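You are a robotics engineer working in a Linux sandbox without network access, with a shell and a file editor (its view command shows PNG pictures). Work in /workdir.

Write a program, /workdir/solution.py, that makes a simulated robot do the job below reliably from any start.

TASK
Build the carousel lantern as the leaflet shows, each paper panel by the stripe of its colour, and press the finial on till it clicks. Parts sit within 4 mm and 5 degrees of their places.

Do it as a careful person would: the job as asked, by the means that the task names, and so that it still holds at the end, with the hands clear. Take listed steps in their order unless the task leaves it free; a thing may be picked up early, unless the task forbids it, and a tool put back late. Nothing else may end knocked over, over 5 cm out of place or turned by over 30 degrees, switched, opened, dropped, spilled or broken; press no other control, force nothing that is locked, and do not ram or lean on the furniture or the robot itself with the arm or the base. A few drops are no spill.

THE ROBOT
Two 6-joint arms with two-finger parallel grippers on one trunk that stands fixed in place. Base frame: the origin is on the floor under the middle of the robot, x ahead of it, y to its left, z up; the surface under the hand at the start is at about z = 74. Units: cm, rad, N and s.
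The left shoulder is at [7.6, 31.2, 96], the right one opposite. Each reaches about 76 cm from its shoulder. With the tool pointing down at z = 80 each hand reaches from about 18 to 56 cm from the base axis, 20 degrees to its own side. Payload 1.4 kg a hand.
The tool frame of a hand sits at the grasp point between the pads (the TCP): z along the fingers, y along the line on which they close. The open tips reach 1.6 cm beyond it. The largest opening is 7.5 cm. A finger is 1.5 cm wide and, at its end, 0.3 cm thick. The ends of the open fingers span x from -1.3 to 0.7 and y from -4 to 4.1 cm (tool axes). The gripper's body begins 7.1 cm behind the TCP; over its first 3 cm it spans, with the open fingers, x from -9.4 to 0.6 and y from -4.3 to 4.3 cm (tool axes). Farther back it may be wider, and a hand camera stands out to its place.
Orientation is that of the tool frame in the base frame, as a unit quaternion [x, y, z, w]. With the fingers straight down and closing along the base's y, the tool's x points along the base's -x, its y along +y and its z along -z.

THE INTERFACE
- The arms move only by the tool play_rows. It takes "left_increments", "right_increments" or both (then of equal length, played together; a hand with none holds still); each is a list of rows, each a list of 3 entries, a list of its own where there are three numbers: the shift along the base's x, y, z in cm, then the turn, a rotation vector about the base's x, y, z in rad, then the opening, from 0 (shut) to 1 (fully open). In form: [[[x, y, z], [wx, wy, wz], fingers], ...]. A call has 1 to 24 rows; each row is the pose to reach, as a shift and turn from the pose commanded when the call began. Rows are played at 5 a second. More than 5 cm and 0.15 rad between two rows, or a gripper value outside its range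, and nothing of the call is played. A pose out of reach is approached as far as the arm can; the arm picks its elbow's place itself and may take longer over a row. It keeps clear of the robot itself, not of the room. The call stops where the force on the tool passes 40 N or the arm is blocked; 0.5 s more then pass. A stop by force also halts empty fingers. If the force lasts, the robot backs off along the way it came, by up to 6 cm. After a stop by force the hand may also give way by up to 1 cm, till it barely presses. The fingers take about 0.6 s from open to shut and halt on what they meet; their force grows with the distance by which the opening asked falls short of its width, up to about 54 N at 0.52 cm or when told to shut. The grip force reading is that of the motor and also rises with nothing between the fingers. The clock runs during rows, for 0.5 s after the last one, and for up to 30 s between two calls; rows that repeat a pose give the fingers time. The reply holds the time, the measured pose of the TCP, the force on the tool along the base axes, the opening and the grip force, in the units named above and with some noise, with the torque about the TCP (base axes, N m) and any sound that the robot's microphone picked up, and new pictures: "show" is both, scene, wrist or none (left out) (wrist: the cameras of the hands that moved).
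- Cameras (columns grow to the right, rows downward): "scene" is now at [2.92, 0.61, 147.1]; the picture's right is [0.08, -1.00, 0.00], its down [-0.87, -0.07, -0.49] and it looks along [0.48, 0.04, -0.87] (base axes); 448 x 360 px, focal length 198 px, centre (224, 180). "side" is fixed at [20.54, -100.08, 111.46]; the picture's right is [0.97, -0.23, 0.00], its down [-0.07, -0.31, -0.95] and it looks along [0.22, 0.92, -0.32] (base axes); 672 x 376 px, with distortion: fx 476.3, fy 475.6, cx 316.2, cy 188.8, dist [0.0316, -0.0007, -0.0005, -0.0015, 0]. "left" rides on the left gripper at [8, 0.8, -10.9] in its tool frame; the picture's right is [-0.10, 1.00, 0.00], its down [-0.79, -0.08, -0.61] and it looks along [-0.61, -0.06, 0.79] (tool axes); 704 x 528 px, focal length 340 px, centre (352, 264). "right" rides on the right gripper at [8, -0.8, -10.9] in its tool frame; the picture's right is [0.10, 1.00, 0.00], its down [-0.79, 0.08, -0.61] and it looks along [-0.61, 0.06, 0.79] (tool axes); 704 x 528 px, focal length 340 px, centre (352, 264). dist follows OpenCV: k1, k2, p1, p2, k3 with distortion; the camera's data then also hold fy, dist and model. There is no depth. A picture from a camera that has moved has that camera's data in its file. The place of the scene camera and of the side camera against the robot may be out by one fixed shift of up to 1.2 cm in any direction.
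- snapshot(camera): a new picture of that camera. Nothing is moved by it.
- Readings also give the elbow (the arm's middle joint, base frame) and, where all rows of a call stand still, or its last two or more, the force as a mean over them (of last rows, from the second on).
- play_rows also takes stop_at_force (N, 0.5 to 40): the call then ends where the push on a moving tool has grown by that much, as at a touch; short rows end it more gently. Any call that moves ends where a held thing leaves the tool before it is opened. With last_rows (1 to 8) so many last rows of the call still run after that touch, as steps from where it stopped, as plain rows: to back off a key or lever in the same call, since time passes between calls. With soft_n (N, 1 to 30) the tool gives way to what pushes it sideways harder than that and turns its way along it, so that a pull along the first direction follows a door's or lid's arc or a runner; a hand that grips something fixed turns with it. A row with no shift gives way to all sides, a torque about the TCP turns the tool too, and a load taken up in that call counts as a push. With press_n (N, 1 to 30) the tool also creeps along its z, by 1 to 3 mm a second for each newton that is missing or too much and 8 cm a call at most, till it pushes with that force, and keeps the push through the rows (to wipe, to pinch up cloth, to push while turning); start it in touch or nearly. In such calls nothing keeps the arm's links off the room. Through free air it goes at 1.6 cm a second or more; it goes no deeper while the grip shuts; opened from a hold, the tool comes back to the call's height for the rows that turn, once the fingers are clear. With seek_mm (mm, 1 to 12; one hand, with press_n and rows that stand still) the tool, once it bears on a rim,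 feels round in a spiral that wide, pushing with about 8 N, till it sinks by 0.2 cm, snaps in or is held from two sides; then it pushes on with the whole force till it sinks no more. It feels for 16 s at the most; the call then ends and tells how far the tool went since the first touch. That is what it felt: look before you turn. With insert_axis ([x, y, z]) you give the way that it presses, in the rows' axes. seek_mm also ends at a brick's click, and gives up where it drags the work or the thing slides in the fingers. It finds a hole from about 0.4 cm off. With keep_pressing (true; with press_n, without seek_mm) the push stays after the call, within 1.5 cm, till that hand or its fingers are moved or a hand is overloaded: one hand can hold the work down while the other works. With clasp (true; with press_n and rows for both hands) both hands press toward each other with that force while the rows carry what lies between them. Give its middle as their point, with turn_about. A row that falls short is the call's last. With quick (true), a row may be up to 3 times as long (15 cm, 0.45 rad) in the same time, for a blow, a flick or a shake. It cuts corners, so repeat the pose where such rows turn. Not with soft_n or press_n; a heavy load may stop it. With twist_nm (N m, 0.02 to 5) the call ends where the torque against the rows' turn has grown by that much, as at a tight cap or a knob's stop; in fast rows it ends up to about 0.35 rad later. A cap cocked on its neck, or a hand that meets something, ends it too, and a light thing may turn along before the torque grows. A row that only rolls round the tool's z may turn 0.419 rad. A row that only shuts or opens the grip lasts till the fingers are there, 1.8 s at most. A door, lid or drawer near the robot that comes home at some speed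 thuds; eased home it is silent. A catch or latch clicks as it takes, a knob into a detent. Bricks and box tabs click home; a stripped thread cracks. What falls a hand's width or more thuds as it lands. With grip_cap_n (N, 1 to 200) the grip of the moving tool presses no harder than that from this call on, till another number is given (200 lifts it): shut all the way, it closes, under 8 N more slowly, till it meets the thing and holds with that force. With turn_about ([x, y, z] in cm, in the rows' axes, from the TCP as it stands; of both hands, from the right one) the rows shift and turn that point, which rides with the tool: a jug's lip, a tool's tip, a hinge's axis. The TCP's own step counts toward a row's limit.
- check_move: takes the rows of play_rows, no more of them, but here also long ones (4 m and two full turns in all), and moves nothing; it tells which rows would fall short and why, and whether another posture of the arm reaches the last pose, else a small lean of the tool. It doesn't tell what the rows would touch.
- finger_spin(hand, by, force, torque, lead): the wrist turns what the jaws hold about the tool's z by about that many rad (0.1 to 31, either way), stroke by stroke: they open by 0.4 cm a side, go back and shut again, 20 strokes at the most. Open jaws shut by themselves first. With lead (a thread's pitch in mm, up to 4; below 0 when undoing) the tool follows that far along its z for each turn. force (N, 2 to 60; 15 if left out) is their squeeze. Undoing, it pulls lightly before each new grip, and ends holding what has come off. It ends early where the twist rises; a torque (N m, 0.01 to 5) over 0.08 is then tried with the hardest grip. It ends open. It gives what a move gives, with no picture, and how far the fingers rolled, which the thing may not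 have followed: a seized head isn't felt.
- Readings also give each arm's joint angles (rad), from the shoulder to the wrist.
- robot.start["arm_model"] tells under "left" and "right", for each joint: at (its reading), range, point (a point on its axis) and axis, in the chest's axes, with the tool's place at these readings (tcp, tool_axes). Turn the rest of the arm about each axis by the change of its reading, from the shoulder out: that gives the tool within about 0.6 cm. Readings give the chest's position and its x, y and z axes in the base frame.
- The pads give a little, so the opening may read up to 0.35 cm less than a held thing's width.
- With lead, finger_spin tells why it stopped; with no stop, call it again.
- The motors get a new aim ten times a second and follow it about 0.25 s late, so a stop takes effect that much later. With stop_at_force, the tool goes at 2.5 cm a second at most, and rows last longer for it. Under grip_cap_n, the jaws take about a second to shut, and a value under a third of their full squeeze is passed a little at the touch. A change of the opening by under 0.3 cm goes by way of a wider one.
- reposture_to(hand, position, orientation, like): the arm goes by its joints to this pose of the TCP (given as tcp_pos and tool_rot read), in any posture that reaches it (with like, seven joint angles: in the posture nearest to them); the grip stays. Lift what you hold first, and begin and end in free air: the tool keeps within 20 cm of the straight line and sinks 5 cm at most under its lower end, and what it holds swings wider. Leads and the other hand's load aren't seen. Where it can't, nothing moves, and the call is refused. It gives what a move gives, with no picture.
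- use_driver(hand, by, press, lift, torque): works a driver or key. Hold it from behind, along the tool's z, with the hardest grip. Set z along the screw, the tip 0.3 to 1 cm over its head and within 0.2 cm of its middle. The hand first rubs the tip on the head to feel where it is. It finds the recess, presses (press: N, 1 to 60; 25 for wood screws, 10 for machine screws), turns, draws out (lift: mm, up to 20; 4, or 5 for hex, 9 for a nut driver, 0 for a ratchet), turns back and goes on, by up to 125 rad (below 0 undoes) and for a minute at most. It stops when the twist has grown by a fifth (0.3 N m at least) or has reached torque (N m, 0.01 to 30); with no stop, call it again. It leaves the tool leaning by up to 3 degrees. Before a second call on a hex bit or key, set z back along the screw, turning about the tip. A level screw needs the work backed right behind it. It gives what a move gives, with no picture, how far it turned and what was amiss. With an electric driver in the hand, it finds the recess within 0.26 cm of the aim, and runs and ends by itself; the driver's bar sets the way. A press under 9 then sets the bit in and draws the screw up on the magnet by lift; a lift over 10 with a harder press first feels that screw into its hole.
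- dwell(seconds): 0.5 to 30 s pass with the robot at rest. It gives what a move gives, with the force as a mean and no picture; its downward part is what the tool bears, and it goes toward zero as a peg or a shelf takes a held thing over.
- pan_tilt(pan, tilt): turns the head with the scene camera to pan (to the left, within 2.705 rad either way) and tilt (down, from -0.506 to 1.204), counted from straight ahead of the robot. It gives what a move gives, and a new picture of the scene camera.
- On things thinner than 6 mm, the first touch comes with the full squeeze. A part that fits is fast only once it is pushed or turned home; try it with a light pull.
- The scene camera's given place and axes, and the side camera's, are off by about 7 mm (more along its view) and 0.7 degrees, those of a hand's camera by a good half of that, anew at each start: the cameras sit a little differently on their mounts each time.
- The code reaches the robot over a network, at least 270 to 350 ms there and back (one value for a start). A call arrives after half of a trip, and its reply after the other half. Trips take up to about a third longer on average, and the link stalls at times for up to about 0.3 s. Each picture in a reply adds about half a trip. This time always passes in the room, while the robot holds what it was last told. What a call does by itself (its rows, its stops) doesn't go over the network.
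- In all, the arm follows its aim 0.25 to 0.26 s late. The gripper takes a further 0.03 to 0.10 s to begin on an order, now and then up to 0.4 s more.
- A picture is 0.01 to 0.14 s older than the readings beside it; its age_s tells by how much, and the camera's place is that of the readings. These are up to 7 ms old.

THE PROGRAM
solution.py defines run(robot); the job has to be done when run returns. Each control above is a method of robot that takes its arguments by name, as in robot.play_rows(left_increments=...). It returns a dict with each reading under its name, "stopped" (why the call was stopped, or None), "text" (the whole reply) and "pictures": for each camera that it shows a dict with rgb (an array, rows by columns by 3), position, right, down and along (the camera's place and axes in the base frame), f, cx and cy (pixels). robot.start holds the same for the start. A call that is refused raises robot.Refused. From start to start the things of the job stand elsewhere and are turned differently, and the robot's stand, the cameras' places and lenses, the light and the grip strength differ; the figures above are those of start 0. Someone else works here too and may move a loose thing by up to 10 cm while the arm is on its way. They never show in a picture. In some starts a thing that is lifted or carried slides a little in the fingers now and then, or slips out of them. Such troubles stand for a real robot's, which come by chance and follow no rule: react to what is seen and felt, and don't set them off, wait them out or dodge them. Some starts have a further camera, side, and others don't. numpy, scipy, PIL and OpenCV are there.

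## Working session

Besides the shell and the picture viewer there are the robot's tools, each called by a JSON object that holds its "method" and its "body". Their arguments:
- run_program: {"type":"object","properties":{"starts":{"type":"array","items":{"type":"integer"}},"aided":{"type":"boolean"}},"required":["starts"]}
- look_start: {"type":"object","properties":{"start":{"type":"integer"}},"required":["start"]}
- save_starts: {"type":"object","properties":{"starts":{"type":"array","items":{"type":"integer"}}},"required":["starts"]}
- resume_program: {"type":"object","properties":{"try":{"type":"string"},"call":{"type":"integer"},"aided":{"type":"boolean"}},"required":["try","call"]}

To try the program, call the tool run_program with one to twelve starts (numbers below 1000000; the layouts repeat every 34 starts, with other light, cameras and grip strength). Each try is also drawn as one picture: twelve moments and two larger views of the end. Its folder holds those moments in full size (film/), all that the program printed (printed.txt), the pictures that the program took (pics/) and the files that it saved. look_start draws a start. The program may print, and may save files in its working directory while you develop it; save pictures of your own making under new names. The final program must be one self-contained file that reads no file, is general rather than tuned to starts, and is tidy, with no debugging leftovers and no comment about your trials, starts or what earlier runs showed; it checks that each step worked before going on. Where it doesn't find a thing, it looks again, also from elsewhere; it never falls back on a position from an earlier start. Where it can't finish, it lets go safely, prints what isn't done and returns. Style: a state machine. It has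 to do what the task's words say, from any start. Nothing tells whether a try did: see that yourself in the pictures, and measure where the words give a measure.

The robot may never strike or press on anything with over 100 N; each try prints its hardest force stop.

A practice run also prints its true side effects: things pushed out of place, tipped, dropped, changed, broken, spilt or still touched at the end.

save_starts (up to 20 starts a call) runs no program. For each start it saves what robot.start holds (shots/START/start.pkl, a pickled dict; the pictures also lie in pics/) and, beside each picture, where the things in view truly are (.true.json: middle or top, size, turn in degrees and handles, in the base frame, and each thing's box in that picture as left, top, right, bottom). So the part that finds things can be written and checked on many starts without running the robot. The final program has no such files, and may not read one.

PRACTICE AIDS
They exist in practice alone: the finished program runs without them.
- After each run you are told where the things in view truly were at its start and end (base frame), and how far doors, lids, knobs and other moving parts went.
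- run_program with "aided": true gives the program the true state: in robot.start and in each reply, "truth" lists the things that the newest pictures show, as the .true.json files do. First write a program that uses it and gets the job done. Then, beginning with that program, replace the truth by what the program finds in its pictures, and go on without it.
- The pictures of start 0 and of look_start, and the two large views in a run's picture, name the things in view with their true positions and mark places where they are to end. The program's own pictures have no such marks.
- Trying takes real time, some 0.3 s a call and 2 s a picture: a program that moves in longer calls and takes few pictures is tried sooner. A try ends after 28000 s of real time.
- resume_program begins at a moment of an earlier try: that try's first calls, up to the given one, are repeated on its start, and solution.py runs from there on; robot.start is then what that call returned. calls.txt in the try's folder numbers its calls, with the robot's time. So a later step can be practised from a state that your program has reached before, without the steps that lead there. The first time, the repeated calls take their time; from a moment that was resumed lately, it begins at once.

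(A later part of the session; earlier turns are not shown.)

```bash
cd /workdir; cat src/world.py src/vision.py
```

```text
# ---------------------------------------------------------------- the estimate of where everything is

STATE_SIZE = 200


class Body:
    """A thing with an uncertain pose, which rides with its parent."""

    def __init__(self, world, name, shape=None):
        self.world, self.name, self.shape = world, name, shape
        self.parent, self.local = None, None
        self.is_snug = False      # it sits so firmly in its parent that the two are measured as one
        self.slots = world.reserve(self, 6)

    def pose(self):
        return self.local if self.parent is None else self.parent.pose() @ self.local

    def jacobian(self):
        J = np.zeros((6, STATE_SIZE)) if self.parent is None else self.parent.jacobian()
        J[:, self.slots] += adjoint(self.pose())
        return J

    def correct(self, step):
        if self.local is not None:
            self.local = self.local @ screw(step[self.slots])

    def is_known(self):
        return self.local is not None and (not isinstance(self.parent, Body) or self.parent.is_known())

    def rides_on(self, node):
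        return self is node or self.parent is node or (isinstance(self.parent, Body) and self.parent.rides_on(node))

    def family(self):
        """The body and all that rides on it, each with its pose in the body's frame."""
        riders = [n for n in self.world.nodes if isinstance(n, Body) and n.parent is self and n.local is not None]
        return [(self, HERE)] + [(b, rider.local @ T) for rider in riders for b, T in rider.family()]

    def spread(self, sigma, about=None):
        """The covariance, in the body's axes, of shifts and turns along the axes of a pose, or its own."""
        A = np.eye(6) if about is None else adjoint(inv(self.pose()) @ about)
        return (A * np.square(sigma)) @ A.T


class World:
    """One Kalman filter over the errors of both arms, their cameras and all things."""

    def __init__(self):
        self.covariance = np.zeros((STATE_SIZE, STATE_SIZE))
        self.nodes, self.arms, self.used = [], [], 0

    def reserve(self, node, size):
        self.nodes.append(node)
        self.used += size
        return slice(self.used - size, self.used)

    def things(self):
        return [n for n in self.nodes if isinstance(n, Body) and n.shape is not None and n.is_known()]

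    def put(self, body, local, sigma, parent=None, about=None):
        body.parent, body.local, body.is_snug = parent, local, False
        self.covariance[body.slots, :] = 0.0
        self.covariance[:, body.slots] = 0.0
        self.loosen(body, sigma, about)

    def loosen(self, body, sigma, about=None):
        self.covariance[body.slots, body.slots] += body.spread(sigma, about)

    def attach(self, body, parent):
        """From now on the body rides with this parent; where it is stays as known."""
        F = np.eye(STATE_SIZE)
        F[body.slots] = self.sensitivity(parent, body)
        body.local = body.pose() if parent is None else inv(parent.pose()) @ body.pose()
        body.parent, body.is_snug = parent, False
        self.covariance = F @ self.covariance @ F.T

    @staticmethod
    def sensitivity(seen_from, body):
        J = body.jacobian() if seen_from is None else body.jacobian() - seen_from.jacobian()
        return adjoint(inv(body.pose())) @ J

    def doubt(self, seen_from, body):
        """The covariance of a body's pose against another node, in the body's axes."""
        H = self.sensitivity(seen_from, body)
        return H @ self.covariance @ H.T + np.diag([1e-6] * 3 + [1e-9] * 3)

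    def measure(self, seen_from, body, seen, information, pull):
        """Takes in that the body was seen near the pose `seen`, with this information about it."""
        total = np.zeros(STATE_SIZE)
        for _ in range(3):
            H = self.sensitivity(seen_from, body)
            here = body.pose() if seen_from is None else inv(seen_from.pose()) @ body.pose()
            PH = self.covariance @ H.T
            gain = PH @ np.linalg.inv(np.eye(6) + information @ H @ PH)
            step = gain @ (pull + information @ (unscrew(inv(here) @ seen) + H @ total)) - total
            for node in self.nodes:
                node.correct(step)
            total += step
        self.covariance -= gain @ information @ PH.T
        self.covariance = (self.covariance + self.covariance.T) / 2


class Solids:
    """The boxes and drums of some bodies, ready for tests of distance and of sight."""

    def __init__(self, placed):
        rows = [np.zeros((0, 16))]
        for shape, T in placed:
            back = inv(T)
            turn = np.tile(back[:3, :3].ravel(), (len(shape.solids), 1))
            rows.append(np.hstack([turn, back[:3, 3] - shape.solids[:, :3], shape.solids[:, 3:]]))
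        rows = np.vstack(rows)
        self.turn, self.offset = rows[:, :9].reshape(-1, 3, 3), rows[:, 9:12, None]
        self.half, self.is_round = rows[:, 12:15, None], rows[:, 15] > 0

    def gap(self, balls):
        """The least room between these solids and some balls (x, y, z, radius)."""
        if len(self.half) == 0 or len(balls) == 0:
            return 99.0
        p = np.abs(self.turn @ balls[:, :3].T + self.offset)
        p[self.is_round, 0] = np.hypot(p[self.is_round, 0], p[self.is_round, 1])
        p[self.is_round, 1] = 0.0
        p -= self.half
        outside = np.sqrt(np.square(np.maximum(p, 0.0)).sum(1))
        return float((outside + np.minimum(p.max(1), 0.0) - balls[:, 3]).min())

    def hide(self, points, eye, grow):
        p = self.turn @ points.T + self.offset
        d = self.turn @ (eye - points).T + 1e-9
        half = np.maximum(self.half + grow, 1e-3)
        near, far = (-half * np.sign(d) - p) / d, (half * np.sign(d) - p) / d
        p, d = p[self.is_round, :2], d[self.is_round, :2]
        a, b = (d * d).sum(1), (p * d).sum(1)
        root = b * b - a * ((p * p).sum(1) - half[self.is_round, 0] ** 2)
        root = np.sign(root) * np.sqrt(np.abs(root))
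        near[self.is_round, 0], far[self.is_round, 0] = (-b - root) / a, (root - b) / a
        near, far = near.max(1), far.min(1)
        return ((near < far) & (far > 0.0) & (near < 1.0)).any(0)


def balls_hide(balls, points, eye, grow):
    rays = points - eye
    length = np.linalg.norm(rays, axis=1)
    centres = balls[:, :3] - eye
    along = np.clip(centres @ (rays / length[:, None]).T, 0.0, None)
    reach = np.minimum(along, length)
    apart = np.square(centres).sum(1)[:, None] - 2 * along * reach + reach * reach
    return (apart < np.square(balls[:, 3:] + grow)).any(0)


# ---------------------------------------------------------------- pictures

def tone_match(hsv, tone):
    """How well (0 to 1) colours fit tones, given as rows of TONE_TABLE."""
    off = np.abs((hsv[..., 0] - tone[..., 0] + 180.0) % 360.0 - 180.0)
    fit = np.minimum((tone[..., 1] - off) / 6.0,
                     np.minimum(hsv[..., 1] - tone[..., 2], hsv[..., 2] - tone[..., 4]) / 0.1)
    fit = np.minimum(fit, np.minimum(tone[..., 3] - hsv[..., 1], tone[..., 5] - hsv[..., 2]) / 0.1)
    return np.clip(fit + 0.5, 0.0, 1.0)


def open_ended(table):
    table = table.copy()
    table[:, [2, 4]] -= table[:, [2, 4]] <= 0.0
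    table[:, [3, 5]] += table[:, [3, 5]] >= 1.0
    return table


TONE_LIMITS = open_ended(TONE_TABLE)
LEAST_OUTLINE, SEARCH_REACH = 45.0, 40.0      # pixels
SURPRISE = 25.0                               # the misfit beyond which a thing counts as moved
FAIR_FIT, GOOD_FIT = 0.4, 0.62                # shares of an outline that lie on edges of the picture


def sample(image, uv, border=0.0):
    uv = uv.astype(np.float32)
    return cv2.remap(image, uv[..., 0], uv[..., 1], cv2.INTER_LINEAR, borderValue=border)


def camera_pose(data):
    axes = np.array([data["right"], data["down"], data["along"]], float).T
    return pose(data["position"], Rotation.from_matrix(axes).as_matrix())


class Picture:
    """A picture, and the finding and measuring of things in it."""

    def __init__(self, world, camera, data, grey_part):
        self.world, self.camera = world, camera
        self.focal, self.centre = data["f"], np.array([data["cx"] - 0.5, data["cy"] - 0.5])
        rgb = np.asarray(data["rgb"], np.float32) / 255.0
        self.size = np.array(rgb.shape[1::-1])
        grey = self.project(apply(inv(camera.pose()), grey_part))
        cast = np.median(sample(rgb, np.clip(grey, 1, self.size - 2)[None])[0], 0) + 0.02
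        burnt = np.clip((rgb.min(2, keepdims=True) - 0.85) / 0.1, 0.0, 1.0)
        self.rgb = rgb * (burnt + (1 - burnt) * np.clip(cast[1] / cast, 0.87, 1.15) ** 0.8).astype(np.float32)
        self.hsv = cv2.cvtColor(self.rgb, cv2.COLOR_RGB2HSV)
        self.maps = {}

    def project(self, points):
        return points[..., :2] / np.maximum(points[..., 2:], 0.5) * self.focal + self.centre

    def inside(self, uv, border=4):
        return ((uv > border) & (uv < self.size - 1 - border)).all(-1)

    def tone_map(self, tone, blur):
        key = (tone, round(blur, 1))
        if key not in self.maps:
            if (tone, 0) not in self.maps:
                self.maps[tone, 0] = tone_match(self.hsv, TONE_LIMITS[tone])
            self.maps[key] = cv2.GaussianBlur(self.maps[tone, 0], (0, 0), max(blur, 0.3))
        return self.maps[key]

    def hidden(self, points, body):
        """Which of these points the arms hide, or things other than this body and its riders."""
        eye = self.camera.pose()[:3, 3]
        others = Solids([(b.shape, b.pose()) for b in self.world.things() if not b.rides_on(body)])
        balls = np.vstack([arm.balls() for arm in self.world.arms])
        balls = balls[np.linalg.norm(balls[:, :3] - eye, axis=1) > balls[:, 3] + 2.5]
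        return others.hide(points, eye, 0.04) | balls_hide(balls, points, eye, 0.15)

    def frames(self, points):
        seen = apply(inv(self.camera.pose()), points)
        return self.inside(self.project(seen), 10) & (seen[:, 2] > 6.0)

    # ---- the search by colour

    def colour_score(self, spots, poses, blur):
        """For many poses of a body in the camera's frame: how well its spots' colours fit (up to 1)."""
        score = np.zeros(len(poses))
        for k in range(0, len(poses), 10000):
            some = poses[k:k + 10000].astype(np.float32)
            uv = self.project(spots[:, :3].astype(np.float32) @ some[:, :3, :3].transpose(0, 2, 1) + some[:, None, :3, 3])
            for tone in np.unique(spots[:, 3]).astype(int):
                alike = spots[:, 3] == tone
                score[k:k + 10000] += sample(self.tone_map(tone, blur), uv[:, alike], 0.1) @ spots[alike, 4]
        return score / np.maximum(spots[:, 4], 0.0).sum()

    def likeliest(self, body, poses, step, count=4):
        """The few poses, some steps apart, at which the colours fit best and the body would be in sight."""
        seen, spots = inv(self.camera.pose()) @ poses, spots_of(body)
        framed = self.inside(self.project(seen[:, :3, 3])) & (seen[:, 2, 3] > 6.0)
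        poses, seen, found = poses[framed], seen[framed], []
        if len(poses):
            score = self.colour_score(spots, seen, min(0.3 * step * self.focal / np.median(seen[:, 2, 3]), 5.0))
            while len(found) < count and score.max() > 0.25:
                T, best = poses[score.argmax()], float(score.max())
                score[np.linalg.norm(poses[:, :3, 3] - T[:3, 3], axis=1) < 2.0 + step] = 0.0
                if self.hidden(apply(T, spots[spots[:, 4] > 0, :3]), body).mean() < 0.7:
                    found.append((best, T))
        return found

    def colour_fit(self, spots, seen, doubt):
        """The best fit by colour near a pose in the camera's frame, and its score."""
        root = np.linalg.cholesky(doubt)
        g = np.eye(3)[:2] @ seen[:3, :3] * self.focal / max(seen[2, 3], 5.0)
        rows = np.vstack([np.hstack([np.tile(v, (len(spots), 1)), np.cross(spots[:, :3], v)]) for v in g]) @ root
        spread = rows.T @ rows / len(rows)
        width = max(math.sqrt(np.trace(spread)) / 2, 1.0)
        tries = RANDOM.normal(size=(1500, 6)) * 1.3
        while True:
            twists = tries @ root.T
            poses = np.tile(np.eye(4), (len(tries), 1, 1))
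            poses[:, :3, :3] = Rotation.from_rotvec(twists[:, 3:]).as_matrix()
            poses[:, :3, 3] = twists[:, :3] + np.cross(twists[:, 3:], twists[:, :3]) / 2
            poses = seen @ poses
            score = self.colour_score(spots, poses, min(width / 2, 6.0) if width > 1.0 else 0.5)
            order = np.argsort(0.004 * np.square(tries).sum(1) - score)
            if width <= 1.0:
                return poses[order[0]], float(score[order[0]])
            width /= 1.4
            jitter = np.linalg.cholesky(np.linalg.inv(4 * np.eye(6) + 3 * spread / width ** 2))
            tries = np.repeat(tries[order[:25]], 24, 0) + RANDOM.normal(size=(600, 6)) @ jitter.T

    # ---- the measuring by edges

    def outline(self, body, seen):
        """The edge points of a body and its snug riders that are in sight when it has this pose in the camera's frame."""
        eye, family, edges = inv(seen)[:3, 3], body.family(), []
        for k, (member, T) in enumerate(family):
            if member is body or member.is_snug:
                own = member.shape.edges(apply(inv(T), eye))
                edges.append(np.hstack([apply(T, own[:, :3]), own[:, 3:6] @ T[:3, :3].T, own[:, 6:9] @ T[:3, :3].T,
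                                        own[:, 9:] + [0, 300 * k]]))
        edges = np.vstack(edges)
        points = apply(seen, edges[:, :3])
        edges = edges[self.inside(self.project(points)) & (points[:, 2] > 3.0)]
        edges = edges[~Solids([(member.shape, T) for member, T in family]).hide(edges[:, :3], eye, -0.015)]
        return Outline(self, edges[~self.hidden(apply(self.camera.pose() @ seen, edges[:, :3]), body)], seen)

    def fit(self, body, prior, doubt):
        """The body's pose in the camera's frame by its edges, with the outline there; None if it is out of sight."""
        seen, search = prior, doubt
        outline = self.outline(body, seen)
        if outline.length() < LEAST_OUTLINE:
            return None
        if outline.spread(search) > SEARCH_REACH / 3:
            spots = spots_of(body)
            spots = spots[~self.hidden(apply(self.camera.pose() @ prior, spots[:, :3]), body)]
            if np.maximum(spots[:, 4], 0.0).sum() > 3.0:
                seen = self.colour_fit(spots, seen, doubt)[0]
                search = np.linalg.inv(np.linalg.inv(doubt) + outline.stiffness() / 3.0 ** 2)
                outline = self.outline(body, seen)
        for _ in range(2):
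            if outline.length() >= LEAST_OUTLINE and outline.spread(search) > 1.0:
                seen = seen @ screw(outline.best_shift(search, SEARCH_REACH))
                search = np.linalg.inv(np.linalg.inv(search) + outline.stiffness() / 1.0 ** 2)
                outline = self.outline(body, seen)
        if outline.length() < LEAST_OUTLINE:
            return None
        firmness = np.linalg.inv(doubt)
        for width in (1.6, 1.2, 0.9, 0.7):
            information, pull, _ = outline.match(width)
            seen = seen @ screw(np.linalg.solve(information + firmness, pull + firmness @ unscrew(inv(seen) @ prior)))
            outline = Outline(self, outline.edges, seen)
        return seen, outline

    def locate(self, body):
        """Measures a body where it is thought to be, give or take its leeway, and updates the world with it.

        Gives True if it is there, False if it is not, and None where too little of it is in sight.
        """
        near, far = body.leeway()
        sighting = Sighting(self, body, near)
        if sighting.seen is None:
            return None
        if sighting.found < GOOD_FIT or sighting.has_moved:
            wider = Sighting(self, body, near + far)
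            if wider.found > max(GOOD_FIT, sighting.found + 0.08) and wider.length > 0.6 * sighting.length:
                sighting = wider
        self.last = (sighting.found, sighting.surprise, sighting.length)  #D
        if sighting.has_moved and sighting.length < 2 * LEAST_OUTLINE:
            return None
        if sighting.found < (GOOD_FIT if sighting.has_moved else FAIR_FIT):
            return False
        sighting.take_in(sighting.has_moved)
        return True


def spots_of(body):
    """The coloured spots of a body and its riders."""
    return np.vstack([np.hstack([apply(T, member.shape.spots[:, :3]), member.shape.spots[:, 3:]])
                      for member, T in body.family()])


class Sighting:
    """What a picture tells of a body that may have moved by so much (a covariance) since it was last seen."""

    def __init__(self, picture, body, leeway):
        self.picture, self.body, self.leeway = picture, body, leeway
        self.seen, self.found = None, 0.0
        prior = inv(picture.camera.pose()) @ body.pose()
        doubt = body.world.doubt(picture.camera, body)
        fit = picture.fit(body, prior, doubt + leeway)
        if fit is not None:
            self.seen, outline = fit
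            self.information, self.pull, self.found = outline.match(0.7)
            told = self.information @ unscrew(inv(prior) @ self.seen) + self.pull
            self.jump = (np.linalg.solve(self.information + np.linalg.inv(doubt + leeway), told)
                         - np.linalg.solve(self.information + np.linalg.inv(doubt), told))
            self.has_moved, self.length = told @ self.jump > SURPRISE, outline.length()
            self.surprise = told @ self.jump  #D

    def colour(self):
        """How well the colours fit where the outline was found."""
        spots = spots_of(self.body)
        points = apply(self.picture.camera.pose() @ self.seen, spots[:, :3])
        spots = spots[self.picture.frames(points) & ~self.picture.hidden(points, self.body)]
        return float(self.picture.colour_score(spots, self.seen[None], 0.5)[0]) if (spots[:, 4] > 0).any() else 0.0

    def take_in(self, has_moved):
        world, slots = self.body.world, self.body.slots
        if has_moved:
            world.covariance[slots, slots] += self.leeway
        world.measure(self.picture.camera, self.body, self.seen, self.information, self.pull)


class Outline:
    """Edge points as a picture shows them, and how they would move with the body."""

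    def __init__(self, picture, edges, seen):
        self.picture, self.edges = picture, edges
        R, points = seen[:3, :3], apply(seen, edges[:, :3])
        self.uv = picture.project(points)
        along = (picture.project(points + 0.01 * edges[:, 3:6] @ R.T) - self.uv) * 100.0
        self.step = np.linalg.norm(along, axis=1) + 1e-9
        self.along = along / self.step[:, None]
        self.normal = self.along[:, ::-1] * [-1.0, 1.0]
        inward = picture.project(points + 0.01 * edges[:, 6:9] @ R.T) - self.uv
        self.normal *= np.where((inward * self.normal).sum(1) < 0.0, -1.0, 1.0)[:, None]
        tilt = -(self.normal * points[:, :2]).sum(1) / points[:, 2]
        g = np.column_stack([self.normal, tilt]) @ R * (picture.focal / points[:, 2:])
        self.rows = np.hstack([g, np.cross(edges[:, :3], g)])
        self.number = np.unique(edges[:, 10], return_inverse=True)[1]
        self.weight = np.minimum(self.step, 5.0) / np.maximum(self.crowd(), 1.0) ** 3

    def crowd(self):
        """More than 1 for points that lie too near to another edge to be told from it."""
        crowd = np.ones(len(self.uv))
        if len(self.uv):
            i, j = cKDTree(self.uv).query_pairs(5.0, output_type="ndarray").T
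            close = ((self.number[i] != self.number[j]) & (np.abs((self.along[i] * self.along[j]).sum(1)) > 0.9)
                     & (np.abs(((self.uv[i] - self.uv[j]) * self.normal[i]).sum(1)) < 2.2))
            crowd[i[close]] = crowd[j[close]] = 2.0
        return crowd

    def length(self):
        return float(self.weight.sum())

    def stiffness(self):
        return (self.rows.T * self.weight) @ self.rows / self.length()

    def spread(self, doubt):
        return math.sqrt(np.percentile(((self.rows @ doubt) * self.rows).sum(1), 90))

    def profiles(self, reach, step, some=slice(None)):
        """Across each edge point: offsets, the contrast there, and how much it looks like this edge."""
        pad = int(round(2.0 / step))
        count = int(math.ceil(reach / step))
        offsets = np.arange(-count - pad, count + pad + 1) * step
        uv = self.uv[some, None] + offsets[:, None] * self.normal[some, None]
        colours = sum(sample(self.picture.rgb, uv + shift * self.along[some, None]) for shift in (-1.2, 0, 1.2)) / 3
        rise = colours[:, pad + 1:len(offsets) - pad + 1] - colours[:, pad - 1:-pad - 1]
        contrast = np.linalg.norm(rise, axis=2) / (2 * step) * self.picture.inside(uv[:, pad:-pad], 1)
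        tone = tone_match(cv2.cvtColor(colours[:, 2 * pad:], cv2.COLOR_RGB2HSV),
                          TONE_LIMITS[self.edges[some, 9].astype(int), None])
        peak = contrast >= cv2.dilate(contrast, np.ones((1, 3), np.uint8))
        self.blind = (colours.min((1, 2)) > 0.85) | (colours.max((1, 2)) < 0.07)
        return offsets[pad:-pad], contrast, peak * contrast / (contrast + 0.03) * (0.3 + 0.7 * tone)

    def best_shift(self, doubt, reach):
        """The twist within this doubt that lays the outline best on the picture's edges."""
        some = np.unique(np.searchsorted(np.cumsum(self.weight), (np.arange(220) + 0.5) * self.length() / 220))
        root = np.linalg.cholesky(doubt)
        rows = self.rows[some] @ root
        width = min(self.spread(doubt), reach / 3)
        offsets, _, likeness = self.profiles(3.5 * width + 2.0, 1.0, some)
        likeness = np.square(likeness).astype(np.float32)
        spread = rows.T @ rows / len(rows)
        tries = np.vstack([np.zeros(6), RANDOM.normal(size=(2500, 6)) * 1.2])
        width = max(width / 2.5, 0.8)
        while True:
            span = int(2 * width) + 1
            padded = np.pad(likeness, ((0, 0), (span, span)))
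            table = np.max([padded[:, k:k + len(offsets)] * math.exp(-0.5 * ((k - span) / width) ** 2)
                            for k in range(2 * span + 1)], 0)
            at = np.clip(np.rint(tries @ rows.T - offsets[0]).astype(int), 0, len(offsets) - 1)
            score = table[np.arange(len(rows)), at].mean(1) - 0.004 * np.square(tries).sum(1)
            best = tries[np.argsort(-score)[:30]]
            if width <= 0.6:
                return root @ best[0]
            width /= 1.35
            jitter = np.linalg.cholesky(np.linalg.inv(4 * np.eye(6) + 2 * spread / width ** 2))
            tries = np.vstack([best, np.repeat(best, 25, 0) + RANDOM.normal(size=(750, 6)) @ jitter.T])

    def match(self, width):
        """What the nearest edges in the picture tell of the pose, and the share of points that have one."""
        offsets, contrast, likeness = self.profiles(2.5 * width + 0.5, 0.5)
        at = (likeness * np.exp(-0.5 * (offsets / (1.5 * width)) ** 2))[:, 1:-1].argmax(1) + 1
        k = np.arange(len(at))
        a, b, c = contrast[k, at - 1], contrast[k, at], contrast[k, at + 1]
        self.miss = offsets[at] + np.clip(0.25 * (a - c) / np.minimum(a - 2 * b + c, -1e-6), -0.3, 0.3)
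        self.sure = np.clip((likeness[k, at] - 0.1) / 0.3, 0.0, 1.0)
        weight = self.weight * self.sure / (1 + (self.miss / (0.6 * width)) ** 2) ** 2 / (4.0 * 0.35 ** 2)
        rows = np.column_stack([self.rows, self.miss])
        shared = np.zeros((self.number.max() + 1, 7))
        np.add.at(shared, self.number, rows * weight[:, None])
        total = (rows.T * weight) @ rows - (shared.T / (np.bincount(self.number, weight) + 1 / 0.25 ** 2)) @ shared
        hits = self.sure * (np.abs(self.miss) < 0.9)
        found = float(self.weight @ hits / (self.weight @ (1 - 0.7 * self.blind * (1 - hits))))
        return total[:6, :6], total[:6, 6], found
```

```bash
cd /workdir; cat src/arm.py src/plan.py
```

```text
# ---------------------------------------------------------------- one arm

OPEN = 7.5
BACKLASH = np.array([3.6, 1.4, 0.4, 0.4, 1.9, 1.0]) * 1e-3
FRICTION = np.array([7.0, 21.0, 16.0, 14.0, 10.0, 9.0]) * 1e-3      # how far a joint trails its aim
DROOP = np.array([0.0, -3.0, -2.5, 0.0, 0.0, 0.0]) * 1e-3            # the aim at which a joint is unstrained
PULSE = np.array([15.0, 31.0, 22.0, 21.0, 16.0, 12.0]) * 1e-3       # the least pulse of the aim that moves a joint
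PULSE_GAIN = np.array([0.35, 0.58, 0.5, 0.47, 0.36, 0.25])          # the share of the rest that the joint follows
SCATTER = np.array([1.8, 2.5, 2.7, 1.5, 1.1, 0.8]) * 1e-3           # how far it is off after a pulse
STIFFNESS = np.array([80.0, 80.0, 80.0, 10.0, 10.0, 10.0]) * 100    # N cm / rad
FEELERS = [1, 3, 4]
SAG = np.array([0.9, 1.1, 4.5, 13.0]) * 1e-3
SLACK = 2e-3
BENDING = np.array([3.0, 2.5, 2.0, 3.0, 5.0, 2.0]) * 1e-3


def finger_balls():
    """Balls that fill a finger whose pad is the plane y = 0."""
    rows = []
    for z, radius in ((1.38, 0.22), (0.95, 0.22), (0.5, 0.25), (0.0, 0.25), (-0.5, 0.28), (-1.1, 0.35),
                      (-1.8, 0.5), (-2.7, 0.7), (-3.8, 0.95), (-5.0, 1.1), (-6.1, 1.15)):
        far = np.interp(z, (-5.1, -4.1, -1.8, 0.0, 1.6), (-9.5, -6.3, -3.2, -1.5, -0.6)) + radius
        count = int((0.7 - radius - far) / (1.5 * radius)) + 2
        rows += [(x, radius, z, radius) for x in np.linspace(far, 0.7 - radius, count)]
    return np.array(rows)


FINGER_BALLS = finger_balls()
PALM_BALLS = np.array([(x, y, -8.4, 1.5) for x in (-0.9, -3.2, -5.6, -7.9) for y in (-3.2, -1.1, 1.1, 3.2)]
                      + [(-0.1, y, -6.8, 0.85) for y in np.linspace(-3.6, 3.6, 9)]
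                      + [(x, y, -7.1, 0.9) for x in (-1.6, -3.1, -4.6, -6.1, -7.6) for y in (-1.3, 0, 1.3)]
                      + [(-4.4, 0, -11.5, 3.2), (-4.4, 0, -14.5, 3.1), (-4.4, 0, -17.5, 3.1)]
                      + [(x, 0, -13.2 + 0.1 * x, 0.9) for x in (0.0, 1.7, 3.4, 5.1)])


def gravity_torques(hand, q):
    _, p, axes = chain(hand, q)
    centres = np.array([(p[1] + p[2]) / 2, (p[2] + p[3]) / 2, (p[3] + p[4]) / 2, p[4] - 5.3 * axes[5]])
    weights = np.array([1.5, 1.0, 0.45, 1.2]) * 0.0981
    levers = [weights[j - 1:] @ (centres[j - 1:] - p[j]) for j in range(1, 5)]
    return np.array([lever[0] * axis[1] - lever[1] * axis[0] for lever, axis in zip(levers, axes[1:])])


def moved_balls(T, balls):
    return np.column_stack([apply(T, balls[:, :3]), balls[:, 3]])


class Arm:
    """What an arm's readings mean, and how to aim it so that it truly arrives."""

    def __init__(self, rig, hand):
        self.rig, self.world, self.hand = rig, rig.world, hand
        self.world.arms.append(self)
        self.mount = Body(self.world, hand + " mount")
        self.world.put(self.mount, pose(shoulder(hand)), [1.5, 1.5, 1.0, 0.007, 0.007, 0.0])
        self.slots = self.world.reserve(self, 22)
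        self.errors = np.concatenate([np.zeros(6), SAG, BACKLASH, np.zeros(6)])
        sigma = np.concatenate([[0.025, 0.025, 0.025, 0.05, 0.04, 0.05], 0.4 * SAG + 4e-4,
                                0.25 * BACKLASH + 2e-4, [SLACK] * 6])
        self.world.covariance[self.slots, self.slots] = np.diag(sigma ** 2)
        self.camera = Body(self.world, hand + " camera")
        self.world.put(self.camera, camera_mount(hand), [0.25, 0.25, 0.6, 0.008, 0.008, 0.008], self)
        self.read = self.joints_in(rig.robot.start)
        self.aim = self.read.copy()
        self.play, self.lean = np.zeros(6), np.zeros(6)
        self.trail, self.pulse = np.array([DROOP + FRICTION, DROOP - FRICTION]), np.array([PULSE, PULSE])
        self.grip, self.opening, self.held = OPEN, OPEN, None
        self.refresh()
        self.world.measure(None, self, self.tool, np.diag([1.5, 1.5, 1.5, 0, 0, 0]), np.zeros(6))

    # ---- as a node of the world

    def basis(self, q, play):
        G = np.zeros((6, 22))
        G[:, :6] = G[:, 16:] = np.eye(6)
        G[1:5, 6:10] = np.diag(gravity_torques(self.hand, q))
        G[:, 10:16] = -np.diag(play)
        return G

    def refresh(self):
        G = self.basis(self.read, self.play)
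        self.joints = self.read + G @ self.errors
        self.offset = self.mount.local @ pose(-shoulder(self.hand))
        self.tool, points, axes = self.chain(self.joints)
        self.twists = np.vstack([np.cross(points, axes).T, axes.T]) @ G

    def chain(self, q):
        T, points, axes = chain(self.hand, q)
        return self.offset @ T, apply(self.offset, points), axes @ self.offset[:3, :3].T

    def tool_at(self, q):
        return self.offset @ forward(self.hand, q)

    def joints_for(self, tool):
        return inverse(self.hand, inv(self.offset) @ tool)

    def margin(self, q):
        """How much room the joints have in this true posture; negative when it is out of reach."""
        return -1.0 if q is None else joint_margin(q - self.joints + self.read)

    def pose(self):
        return self.tool

    def jacobian(self):
        J = self.mount.jacobian()
        J[:, self.slots] = self.twists
        return J

    def correct(self, step):
        self.errors += step[self.slots]
        self.refresh()

    def hand_balls(self, opening):
        fingers = [(FINGER_BALLS + [0, opening / 2, 0, 0]) * [1, side, 1, 1] for side in (-1, 1)]
        return np.vstack(fingers + [PALM_BALLS, [8.3, 0.8 * SIDE[self.hand], -12.2, 2.0]])

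    def balls(self, q=None, local=None):
        """Balls that fill the arm, and those given in the tool's frame, with these joints."""
        T, p, axes = self.chain(self.joints if q is None else q)
        links = [(*(p[1] + share * (p[2] - p[1])), 4.5) for share in (0.5, 0.75, 1.0)]
        links += [(*(p[3] + share * (p[2] + 5.0 * UP - p[3])), 4.2) for share in (0.0, 0.2, 0.4, 0.6, 0.8, 1.0)]
        links.append((*(p[4] + 7.0 * axes[4] + 0.3 * (p[3] - p[4])), 4.6))
        return np.vstack([moved_balls(T, self.hand_balls(self.opening) if local is None else local), links])

    # ---- readings

    def joints_in(self, reply):
        """The joints as read, from all that a reply tells of them."""
        q = joints_from_reading(self.hand, reply[self.hand + "_joint angles"])
        T = forward(self.hand, q)
        turn = Rotation.from_quat(reply[self.hand + "_tool_rot"]).as_matrix()
        miss = np.concatenate([reply[self.hand + "_tcp_pos"] - T[:3, 3], rotvec(turn @ T[:3, :3].T)])
        trust = np.repeat([1 / 0.015, 1 / 0.0014], 3)
        J = jacobian(self.hand, q) * trust[:, None]
        return q + np.linalg.solve(J.T @ J + np.eye(6) / 0.0012 ** 2, J.T @ (miss * trust))

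    def note(self, read, play=None):
        """Takes in a new reading; what the model cannot explain fades as the arm moves on."""
        change = read - self.read
        self.play = np.clip(self.play + change / BACKLASH, -1, 1) if play is None else play
        keep = math.exp(-np.abs(change).max() / 0.3)
        slack = slice(self.slots.stop - 6, self.slots.stop)
        P = self.world.covariance
        P[slack] *= keep
        P[:, slack] *= keep
        P[slack, slack] += np.diag((1 - keep ** 2) * SLACK ** 2 + np.minimum(0.15 * np.abs(change), 5e-4) ** 2)
        self.errors[16:] *= keep
        self.read = read
        self.refresh()

    def calm(self):
        """The aim that leaves all joints at rest where they are."""
        return self.read + self.trail.mean(0)

    # ---- moving

    def send(self, aims, **options):
        """Plays rows that aim at these joints; false if the arm was stopped or fell short."""
        for k in range(0, len(aims), 24):
            start = forward(self.hand, self.aim)
            poses = [forward(self.hand, q) for q in aims[k:k + 24]]
            rows = [[(T[:3, 3] - start[:3, 3]).tolist(), rotvec(T[:3, :3] @ start[:3, :3].T).tolist(),
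                     self.grip / OPEN] for T in poses]
            self.reply = self.rig.call("play_rows", **{self.hand + "_increments": rows}, **options)
            self.aim = aims[k:k + 24][-1].copy()
            if self.reply["stopped"] or "out of reach" in self.reply["text"]:
                self.note(self.joints_in(self.reply))
                self.aim, self.lean = self.read.copy(), np.zeros(6)
                if not self.reply["stopped"]:
                    self.aim_anew()
                return False
        return True

    def aim_anew(self):
        """After a move that fell short the robot's aim is not known: this sets it to where the arm is."""
        T = forward(self.hand, self.aim)
        with contextlib.suppress(self.rig.robot.Refused):
            self.rig.call("reposture_to", hand=self.hand, position=T[:3, 3].tolist(),
                          orientation=Rotation.from_matrix(T[:3, :3]).as_quat().tolist(),
                          like=list(self.reply[self.hand + "_joint angles"]))

    def in_steps(self, aims):
        """The same aims, with rows put in between where one would be too long."""
        rows, last = [], self.aim
        for q in np.clip(aims, JOINT_LOW + 0.003, JOINT_HIGH - 0.003):
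            A, B = forward(self.hand, last), forward(self.hand, q)
            count = int(max(distance(A, B) / 4.8, angle(A, B) / 0.144)) + 1
            rows += [last + (q - last) * (k + 1) / count for k in range(count)]
            last = q
        return rows

    def follow(self, path, rest=1, free=True):
        """Takes the true joints along a path, a row for each point, leading each joint by its friction."""
        aims, last, play = [], self.joints, self.play.copy()
        edge, stretch = last.copy(), np.zeros(6)
        for q in path:
            going = np.abs(q - edge) > 0.0015
            lean = np.where(going, np.sign(q - edge), self.lean)
            stretch = np.where(lean == self.lean, stretch, 0.0) + np.abs(q - last)
            edge = np.where(going, q, edge)
            play, self.lean, last = np.where(going, lean, play), lean, q
            aims.append(q - self.basis(q, play) @ self.errors + ((1 + np.outer([1, -1], lean)) * self.trail).mean(0))
        before = self.read
        if not self.send(self.in_steps(aims + [aims[-1]] * rest)):
            return False
        read = self.joints_in(self.reply)
        self.note(read, np.where(stretch > 0.012, play, np.clip(self.play + (read - before) / BACKLASH, -1, 1)))
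        if free:
            which = (self.lean < 0).astype(int), np.arange(6)
            news = np.clip(self.aim - self.read - self.trail[which], -0.5 * FRICTION, 0.5 * FRICTION)
            self.trail[which] += 0.2 * (stretch > 0.03) * news
        else:
            self.strained()
        return True

    def strained(self):
        """A push bends the arm in ways that its readings do not show."""
        slack = slice(self.slots.stop - 6, self.slots.stop)
        self.world.covariance[slack, slack] += np.diag(np.square(BENDING))

    def line(self, goals, step):
        """The joints along straight ways of the tool through these poses, or None if they leave the arm's reach."""
        path = []
        for start, goal in zip([self.tool] + goals, goals):
            count = int(max(distance(start, goal) / step, angle(start, goal) / (0.04 * step))) + 1
            path += [self.joints_for(between(start, goal, (k + 1) / count)) for k in range(count)]
        return path if min(map(self.margin, path)) > min(0.0, self.margin(self.joints) - 0.01) else None

    def glide(self, goals, step, free=True):
        path = self.line(goals, step)
        return path is not None and self.follow(path, free=free)

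    def nudge(self, change):
        """Knocks some joints on by small steps, with one short pulse of their aims, and leaves all calm."""
        way = np.sign(change) * (np.abs(change) > 3e-4)
        wanted = np.abs(way) * (change + BACKLASH * (way - self.play))
        which = (way < 0).astype(int), np.arange(6)
        calm, before = self.calm(), self.read
        self.lean = np.zeros(6)
        if not self.send(self.in_steps([calm, calm + way * self.pulse[which] + wanted / PULSE_GAIN, calm + wanted])):
            return False
        self.note(self.joints_in(self.reply))
        log('    nudge', wanted * 1e3, (self.read - before) * 1e3, self.pulse[which] * 1e3)  #D
        short = way * (wanted - self.read + before) / PULSE_GAIN
        self.pulse[which] = np.clip(self.pulse[which] + 0.3 * short, 0.6 * PULSE, 1.6 * PULSE)
        return True

    def levers(self, point):
        """How a frame that rides on the tool shifts and turns with each joint."""
        J = jacobian(self.hand, self.joints)
        J[:3] -= hat(self.tool[:3, :3] @ point[:3, 3]) @ J[3:]
        return J

    def fall(self, point):
        """The shift of such a frame when the shoulder alone lowers it by 1 cm."""
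        J = self.levers(point)
        return -J[:3, 1] / J[2, 1]

    def miss(self, point, goal, tolerance, height=0.0):
        """How far such a frame is from its goal, and what each joint does about it, in tolerances.

        With a height, it is to be so far up the arc on which the shoulder would lower it to the goal.
        """
        here, skew = self.tool @ point, np.eye(6)
        error = np.concatenate([goal[:3, 3] - here[:3, 3], rotvec(goal[:3, :3] @ here[:3, :3].T)])
        if height:
            error[:3] -= height * self.fall(point)
            skew[:2, 2] = self.fall(point)[:2]
        weigh = np.kron(np.eye(2), goal[:3, :3].T) @ skew / np.asarray(tolerance, float)[:, None]
        return weigh @ error, weigh @ self.levers(point)

    def is_at(self, *target):
        return np.abs(self.miss(*target)[0]).max() <= 1.0

    def settle(self, *target, tries=5):
        """Nudges the joints that help most until the frame is within the tolerance (in the goal's axes)."""
        for _ in range(tries):
            if self.is_at(*target):
                break
            error, J = self.miss(*target)
            options = []
            for used in list(itertools.product((0.0, 1.0), repeat=6))[1:]:
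                A = J * used
                change = np.linalg.solve(A.T @ A + np.eye(6) / 0.03 ** 2, A.T @ error)
                change *= min(1.0, 0.03 / max(np.abs(change).max(), 1e-9))
                risk = np.square(A).sum(0) @ (SCATTER ** 2 + np.square(0.25 * change))
                options.append((np.square(error - A @ change).sum() + risk, change))
            left, change = cheapest(options)
            if left > 0.85 * error @ error or not self.nudge(change):
                break
        return self.is_at(*target)

    def feel(self, point, shifts, step=0.2):
        """Takes such a frame through small shifts with only the shoulder and the soft wrist, ready for a touch."""
        J, path, last = self.levers(point)[:3, FEELERS], [], np.zeros(3)
        for shift in shifts:
            for s in np.linspace(last, shift, int(np.linalg.norm(shift - last) / step) + 2)[1:]:
                path.append(self.joints + np.eye(6)[:, FEELERS] @ np.linalg.solve(J, s))
            last = shift
        self.lean = np.zeros(6)
        return self.follow(path, free=False)

    def press(self, point, force):
        """Pushes such a frame down with about this force."""
        push = -force * self.levers(point)[2] / STIFFNESS
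        if self.send(self.in_steps([self.calm() + push + FRICTION * np.sign(push) * [0, 1, 1, 0, 0, 0]] * 3)):
            self.note(self.joints_in(self.reply))
        self.strained()

    def relax(self):
        """Takes the strain off the joints, so that the hand will not jump when it lets go."""
        self.lean = np.zeros(6)
        if self.send(self.in_steps([self.calm()])):
            self.note(self.joints_in(self.reply))

    def fingers(self, width, force=None):
        """Opens or shuts the grip to this width, with the arm at rest."""
        self.grip = min(width, OPEN)
        options = {} if force is None else {"grip_cap_n": force}
        if self.send([self.aim] * (4 if width == 0.0 else 2), **options):
            self.note(self.joints_in(self.reply))


class Rig:
    """The robot with its two arms and its cameras."""

    def __init__(self, robot):
        self.robot, self.world = robot, World()
        self.arms = [Arm(self, hand) for hand in HANDS]
        self.head = Body(self.world, "scene camera")
        self.has_clicked = False

    def listen(self, reply):
        sounds = [line for line in reply["text"].splitlines() if line.startswith("heard")]
        self.has_clicked |= any("snap" in sound or "click" in sound for sound in sounds)
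        return reply

    def call(self, name, **arguments):
        reply = self.listen(getattr(self.robot, name)(**arguments))
        for arm in self.arms:
            arm.opening = float(reply[arm.hand + "_opening"])
            if arm.hand + "_increments" not in arguments:
                read = arm.joints_in(reply)
                if distance(forward(arm.hand, read), forward(arm.hand, arm.read)) > 0.06:
                    arm.note(read)
        return reply

    def other(self, arm):
        return self.arms[1 - self.arms.index(arm)]

    def look(self, arm):
        data = self.listen(self.robot.snapshot(camera=arm.hand))["pictures"][arm.hand]
        read = inverse(arm.hand, camera_pose(data) @ inv(camera_mount(arm.hand)))
        if read is not None and np.abs(read - arm.read).max() < 0.05:
            arm.note(read)
        rail = [(0.3, y, z) for y in np.linspace(-3, 3, 13) for z in (-7.6, -8.2, -8.8)]
        return Picture(self.world, arm.camera, data, apply(arm.tool, rail))

    def look_from_above(self):
        data = self.robot.snapshot(camera="scene")["pictures"]["scene"]
        self.world.put(self.head, camera_pose(data), [0.5, 0.5, 0.8, 0.012, 0.012, 0.012])
        slab = [(x, y, 86.0) for x in range(6, 15, 2) for y in range(-16, 17, 4)]
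        return Picture(self.world, self.head, data, np.array(slab))


# ---------------------------------------------------------------- keeping clear of things

SAFE = 1.3
BACK_OFF = 4.0


def backed_off(tool, by=BACK_OFF):
    return tool @ pose((0, 0, -by))


def shape_balls(shape):
    """Balls that roughly fill a shape's solids."""
    rows = []
    for *centre, hx, hy, hz, is_round in shape.solids:
        half = np.array([hx, hy, hz])
        radius = max(half.min(), 0.2)
        spans = np.maximum(half - radius, 0.0)
        steps = [np.linspace(-s, s, int(math.ceil(2 * s / max(1.4 * radius, 1.2) - 0.01)) + 1) for s in spans]
        points = np.array(list(itertools.product(*steps)))
        if is_round:
            points[:, :2] *= np.minimum(1.0, spans[0] / (np.hypot(*points[:, :2].T) + 1e-9))[:, None]
        rows.append(np.column_stack([points + centre, np.full(len(points), radius)]))
    return np.vstack(rows)


def balls_gap(a, b):
    return float((cdist(a[:, :3], b[:, :3]) - a[:, 3:] - b[:, 3]).min(initial=99.0))


class Room:
    """The room that one arm has, with a given opening of its grip and what it carries."""

    def __init__(self, arm, opening=None, load=None, ignore=(), partner=None):
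        self.arm = arm
        things = [b for b in arm.world.things() if not any(b.rides_on(node) for node in (arm, *ignore))]
        self.solids = Solids([(b.shape, b.pose()) for b in things])
        self.local = arm.hand_balls(arm.opening if opening is None else opening)
        self.local[:, 3] += np.clip(-0.07 * self.local[:, 2], 0.0, 0.5)
        if load is not None:
            self.local = np.vstack([self.local, moved_balls(load[1], shape_balls(load[0]))])
        self.partner = arm.rig.other(arm).balls() if partner is None else partner

    @classmethod
    def now(cls, arm, **options):
        return cls(arm, load=None if arm.held is None else (arm.held.shape, arm.held.local), **options)

    def gap(self, q):
        if self.arm.margin(q) < 0.01:
            return -9.0
        balls = self.arm.balls(q, self.local)
        return min(self.solids.gap(balls), balls_gap(balls, self.partner) - 1.2)

    def gap_at(self, *tools):
        return min(self.gap(self.arm.joints_for(T)) for T in tools)

    def way_out(self, tool):
        """A pose straight behind this one where the hand has room, or as much as it gets."""
        best, best_gap = backed_off(tool), -8.0
        for by in np.arange(BACK_OFF, 13.0):
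            gap = self.gap_at(backed_off(tool, by))
            if gap > best_gap + 0.15:
                best, best_gap = backed_off(tool, by), gap
            if gap > SAFE + 0.2 or gap < best_gap - 0.3:
                break
        return best

    @staticmethod
    def span(a, b):
        """At most how far anything on the arm travels between two postures."""
        return float(np.linalg.norm((b - a) * [55, 55, 50, 36, 30, 16]))

    def is_free(self, a, b, ends):
        length, done = self.span(a, b), 0.0
        while done < length:
            q = a + (b - a) * done / length
            need = min([SAFE] + [gap - 0.2 + 0.04 * self.span(q, end) for end, gap in ends])
            gap = self.gap(q)
            if gap < need:
                return False
            done += max(1.0, gap - 0.5)
        return True

    def route(self, start, goal):
        """Postures to go by in straight joint moves (two random trees that meet), or None."""
        ends = [(q, min(self.gap(q), SAFE)) for q in (start, goal)]
        if self.is_free(start, goal, ends):
            return [start, goal]
        trees = [[[start]], [[goal]]]
        for attempt in range(500):
            grown, waiting = trees[attempt % 2], trees[1 - attempt % 2]
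            if attempt < 6:
                branch = grown[0]
                T = self.arm.tool_at(branch[0])
                q = self.arm.joints_for(shifted(T, (5 * UP, -6 * T[:3, 2], 10 * UP)[attempt // 2]))
            else:
                branch = grown[RANDOM.integers(len(grown))]
                q = branch[-1] + RANDOM.normal(size=6) * [0.2, 0.2, 0.25, 0.3, 0.25, 0.4] * RANDOM.uniform(0.2, 1.3)
            if self.gap(q) > min(SAFE, ends[attempt % 2][1]) and self.is_free(branch[-1], q, ends):
                grown.append(branch + [q])
                for far in sorted(waiting, key=lambda b: self.span(b[-1], q))[:3]:
                    if self.is_free(q, far[-1], ends):
                        way = grown[-1] + far[::-1]
                        return self.shortened(way[::-1] if attempt % 2 else way, ends)
        return None

    def shortened(self, way, ends):
        for _ in range(3):
            k = 1
            while k < len(way) - 1:
                nearer = (way[k - 1] + 2 * way[k] + way[k + 1]) / 4
                if self.is_free(way[k - 1], way[k + 1], ends):
                    del way[k]
                    continue
                if self.is_free(way[k - 1], nearer, ends) and self.is_free(nearer, way[k + 1], ends):
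                    way[k] = nearer
                k += 1
        return way

    def paced(self, way):
        """A point for each row along a route: slower near things, at corners and at the ends."""
        path = []
        for a, b in zip(way, way[1:]):
            A, B = self.arm.tool_at(a), self.arm.tool_at(b)
            length = max(distance(A, B), 0.6 * self.span(a, b), 32 * angle(A, B), 1e-3)
            done = 0.0
            while done < length:
                room = self.gap(a + (b - a) * done / length)
                done += min(4.3, 1.2 + 1.2 * max(room, 0.0), 1.5 + done, 0.8 + 0.55 * (length - done))
                path.append(a + (b - a) * min(done / length, 1.0))
        return path


def viewpoint(hand, target, reach, azimuth, slant, offside):
    """The tool pose whose camera sees the target from this far, this much off the fingers' direction."""
    ray = np.array([math.sin(slant) * math.cos(azimuth), math.sin(slant) * math.sin(azimuth), -math.cos(slant)])
    R = down(azimuth, slant - offside)
    return pose(target - reach * ray - R @ camera_mount(hand)[:3, 3], R)


def strain(arm, q, least=0.055):
    """A cost for postures near the joints' ends or with the arm stretched out."""
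    margin = arm.margin(q)
    return math.inf if margin < least else 6.0 * max(0.0, 0.3 - margin) ** 2 / 0.09


def share_in_sight(arm, q, points, solids, partner):
    """The share of these points that the arm's camera would see from this posture."""
    camera = arm.tool_at(q) @ arm.camera.local
    seen, eye = apply(inv(camera), points), camera[:3, 3]
    balls = np.vstack([arm.balls(q), partner])
    balls = balls[np.linalg.norm(balls[:, :3] - eye, axis=1) > balls[:, 3] + 2.5]
    framed = (np.abs(seen[:, :2]) < seen[:, 2:] * [0.95, 0.7]).all(1)
    return float(np.mean(framed & ~balls_hide(balls, points, eye, 0.4) & ~solids.hide(points, eye, 0.0)))


def best_view(arm, points, reach, wish, through=(), partner=None, lowest=TABLE_Z):
    """A free posture from which the camera sees these points; `wish` prices its azimuth and slant."""
    room = Room.now(arm, partner=partner)
    solids = Solids([(b.shape, b.pose()) for b in arm.world.things() if b not in through])
    options = []
    for azimuth, slant in itertools.product(np.arange(-180, 180, 15) * DEGREE, np.arange(12, 85, 9) * DEGREE):
        price = wish(azimuth, slant)
        for scale, offside in itertools.product((0.85, 1.0, 1.2, 1.45, 1.8), (8, 22, 36)) if price < 12 else ():
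            q = arm.joints_for(viewpoint(arm.hand, points.mean(0), scale * reach, azimuth, slant, offside * DEGREE))
            cost = price + strain(arm, q) + 3 * abs(math.log(scale))
            if cost < math.inf:
                options.append((cost + 0.01 * room.span(q, arm.joints), q))
    best, best_cost = None, math.inf
    for cost, q in sorted(options, key=lambda option: option[0]):
        if cost >= best_cost:
            break
        if arm.tool_at(q)[2, 3] > lowest and room.gap(q) > SAFE + 0.4:
            cost += 8 * (1 - share_in_sight(arm, q, points, solids, room.partner))
            if cost < best_cost:
                best, best_cost = q, cost
    return best


def liking(azimuth=None, slant=45 * DEGREE, weight=1.0):
    """A wish for views from about this direction."""
    def price(a, s):
        off = 0.0 if azimuth is None else wrap(a - azimuth)
        return weight * (np.square(off / 0.5) + np.square((s - slant) / 0.3))
    return price
```

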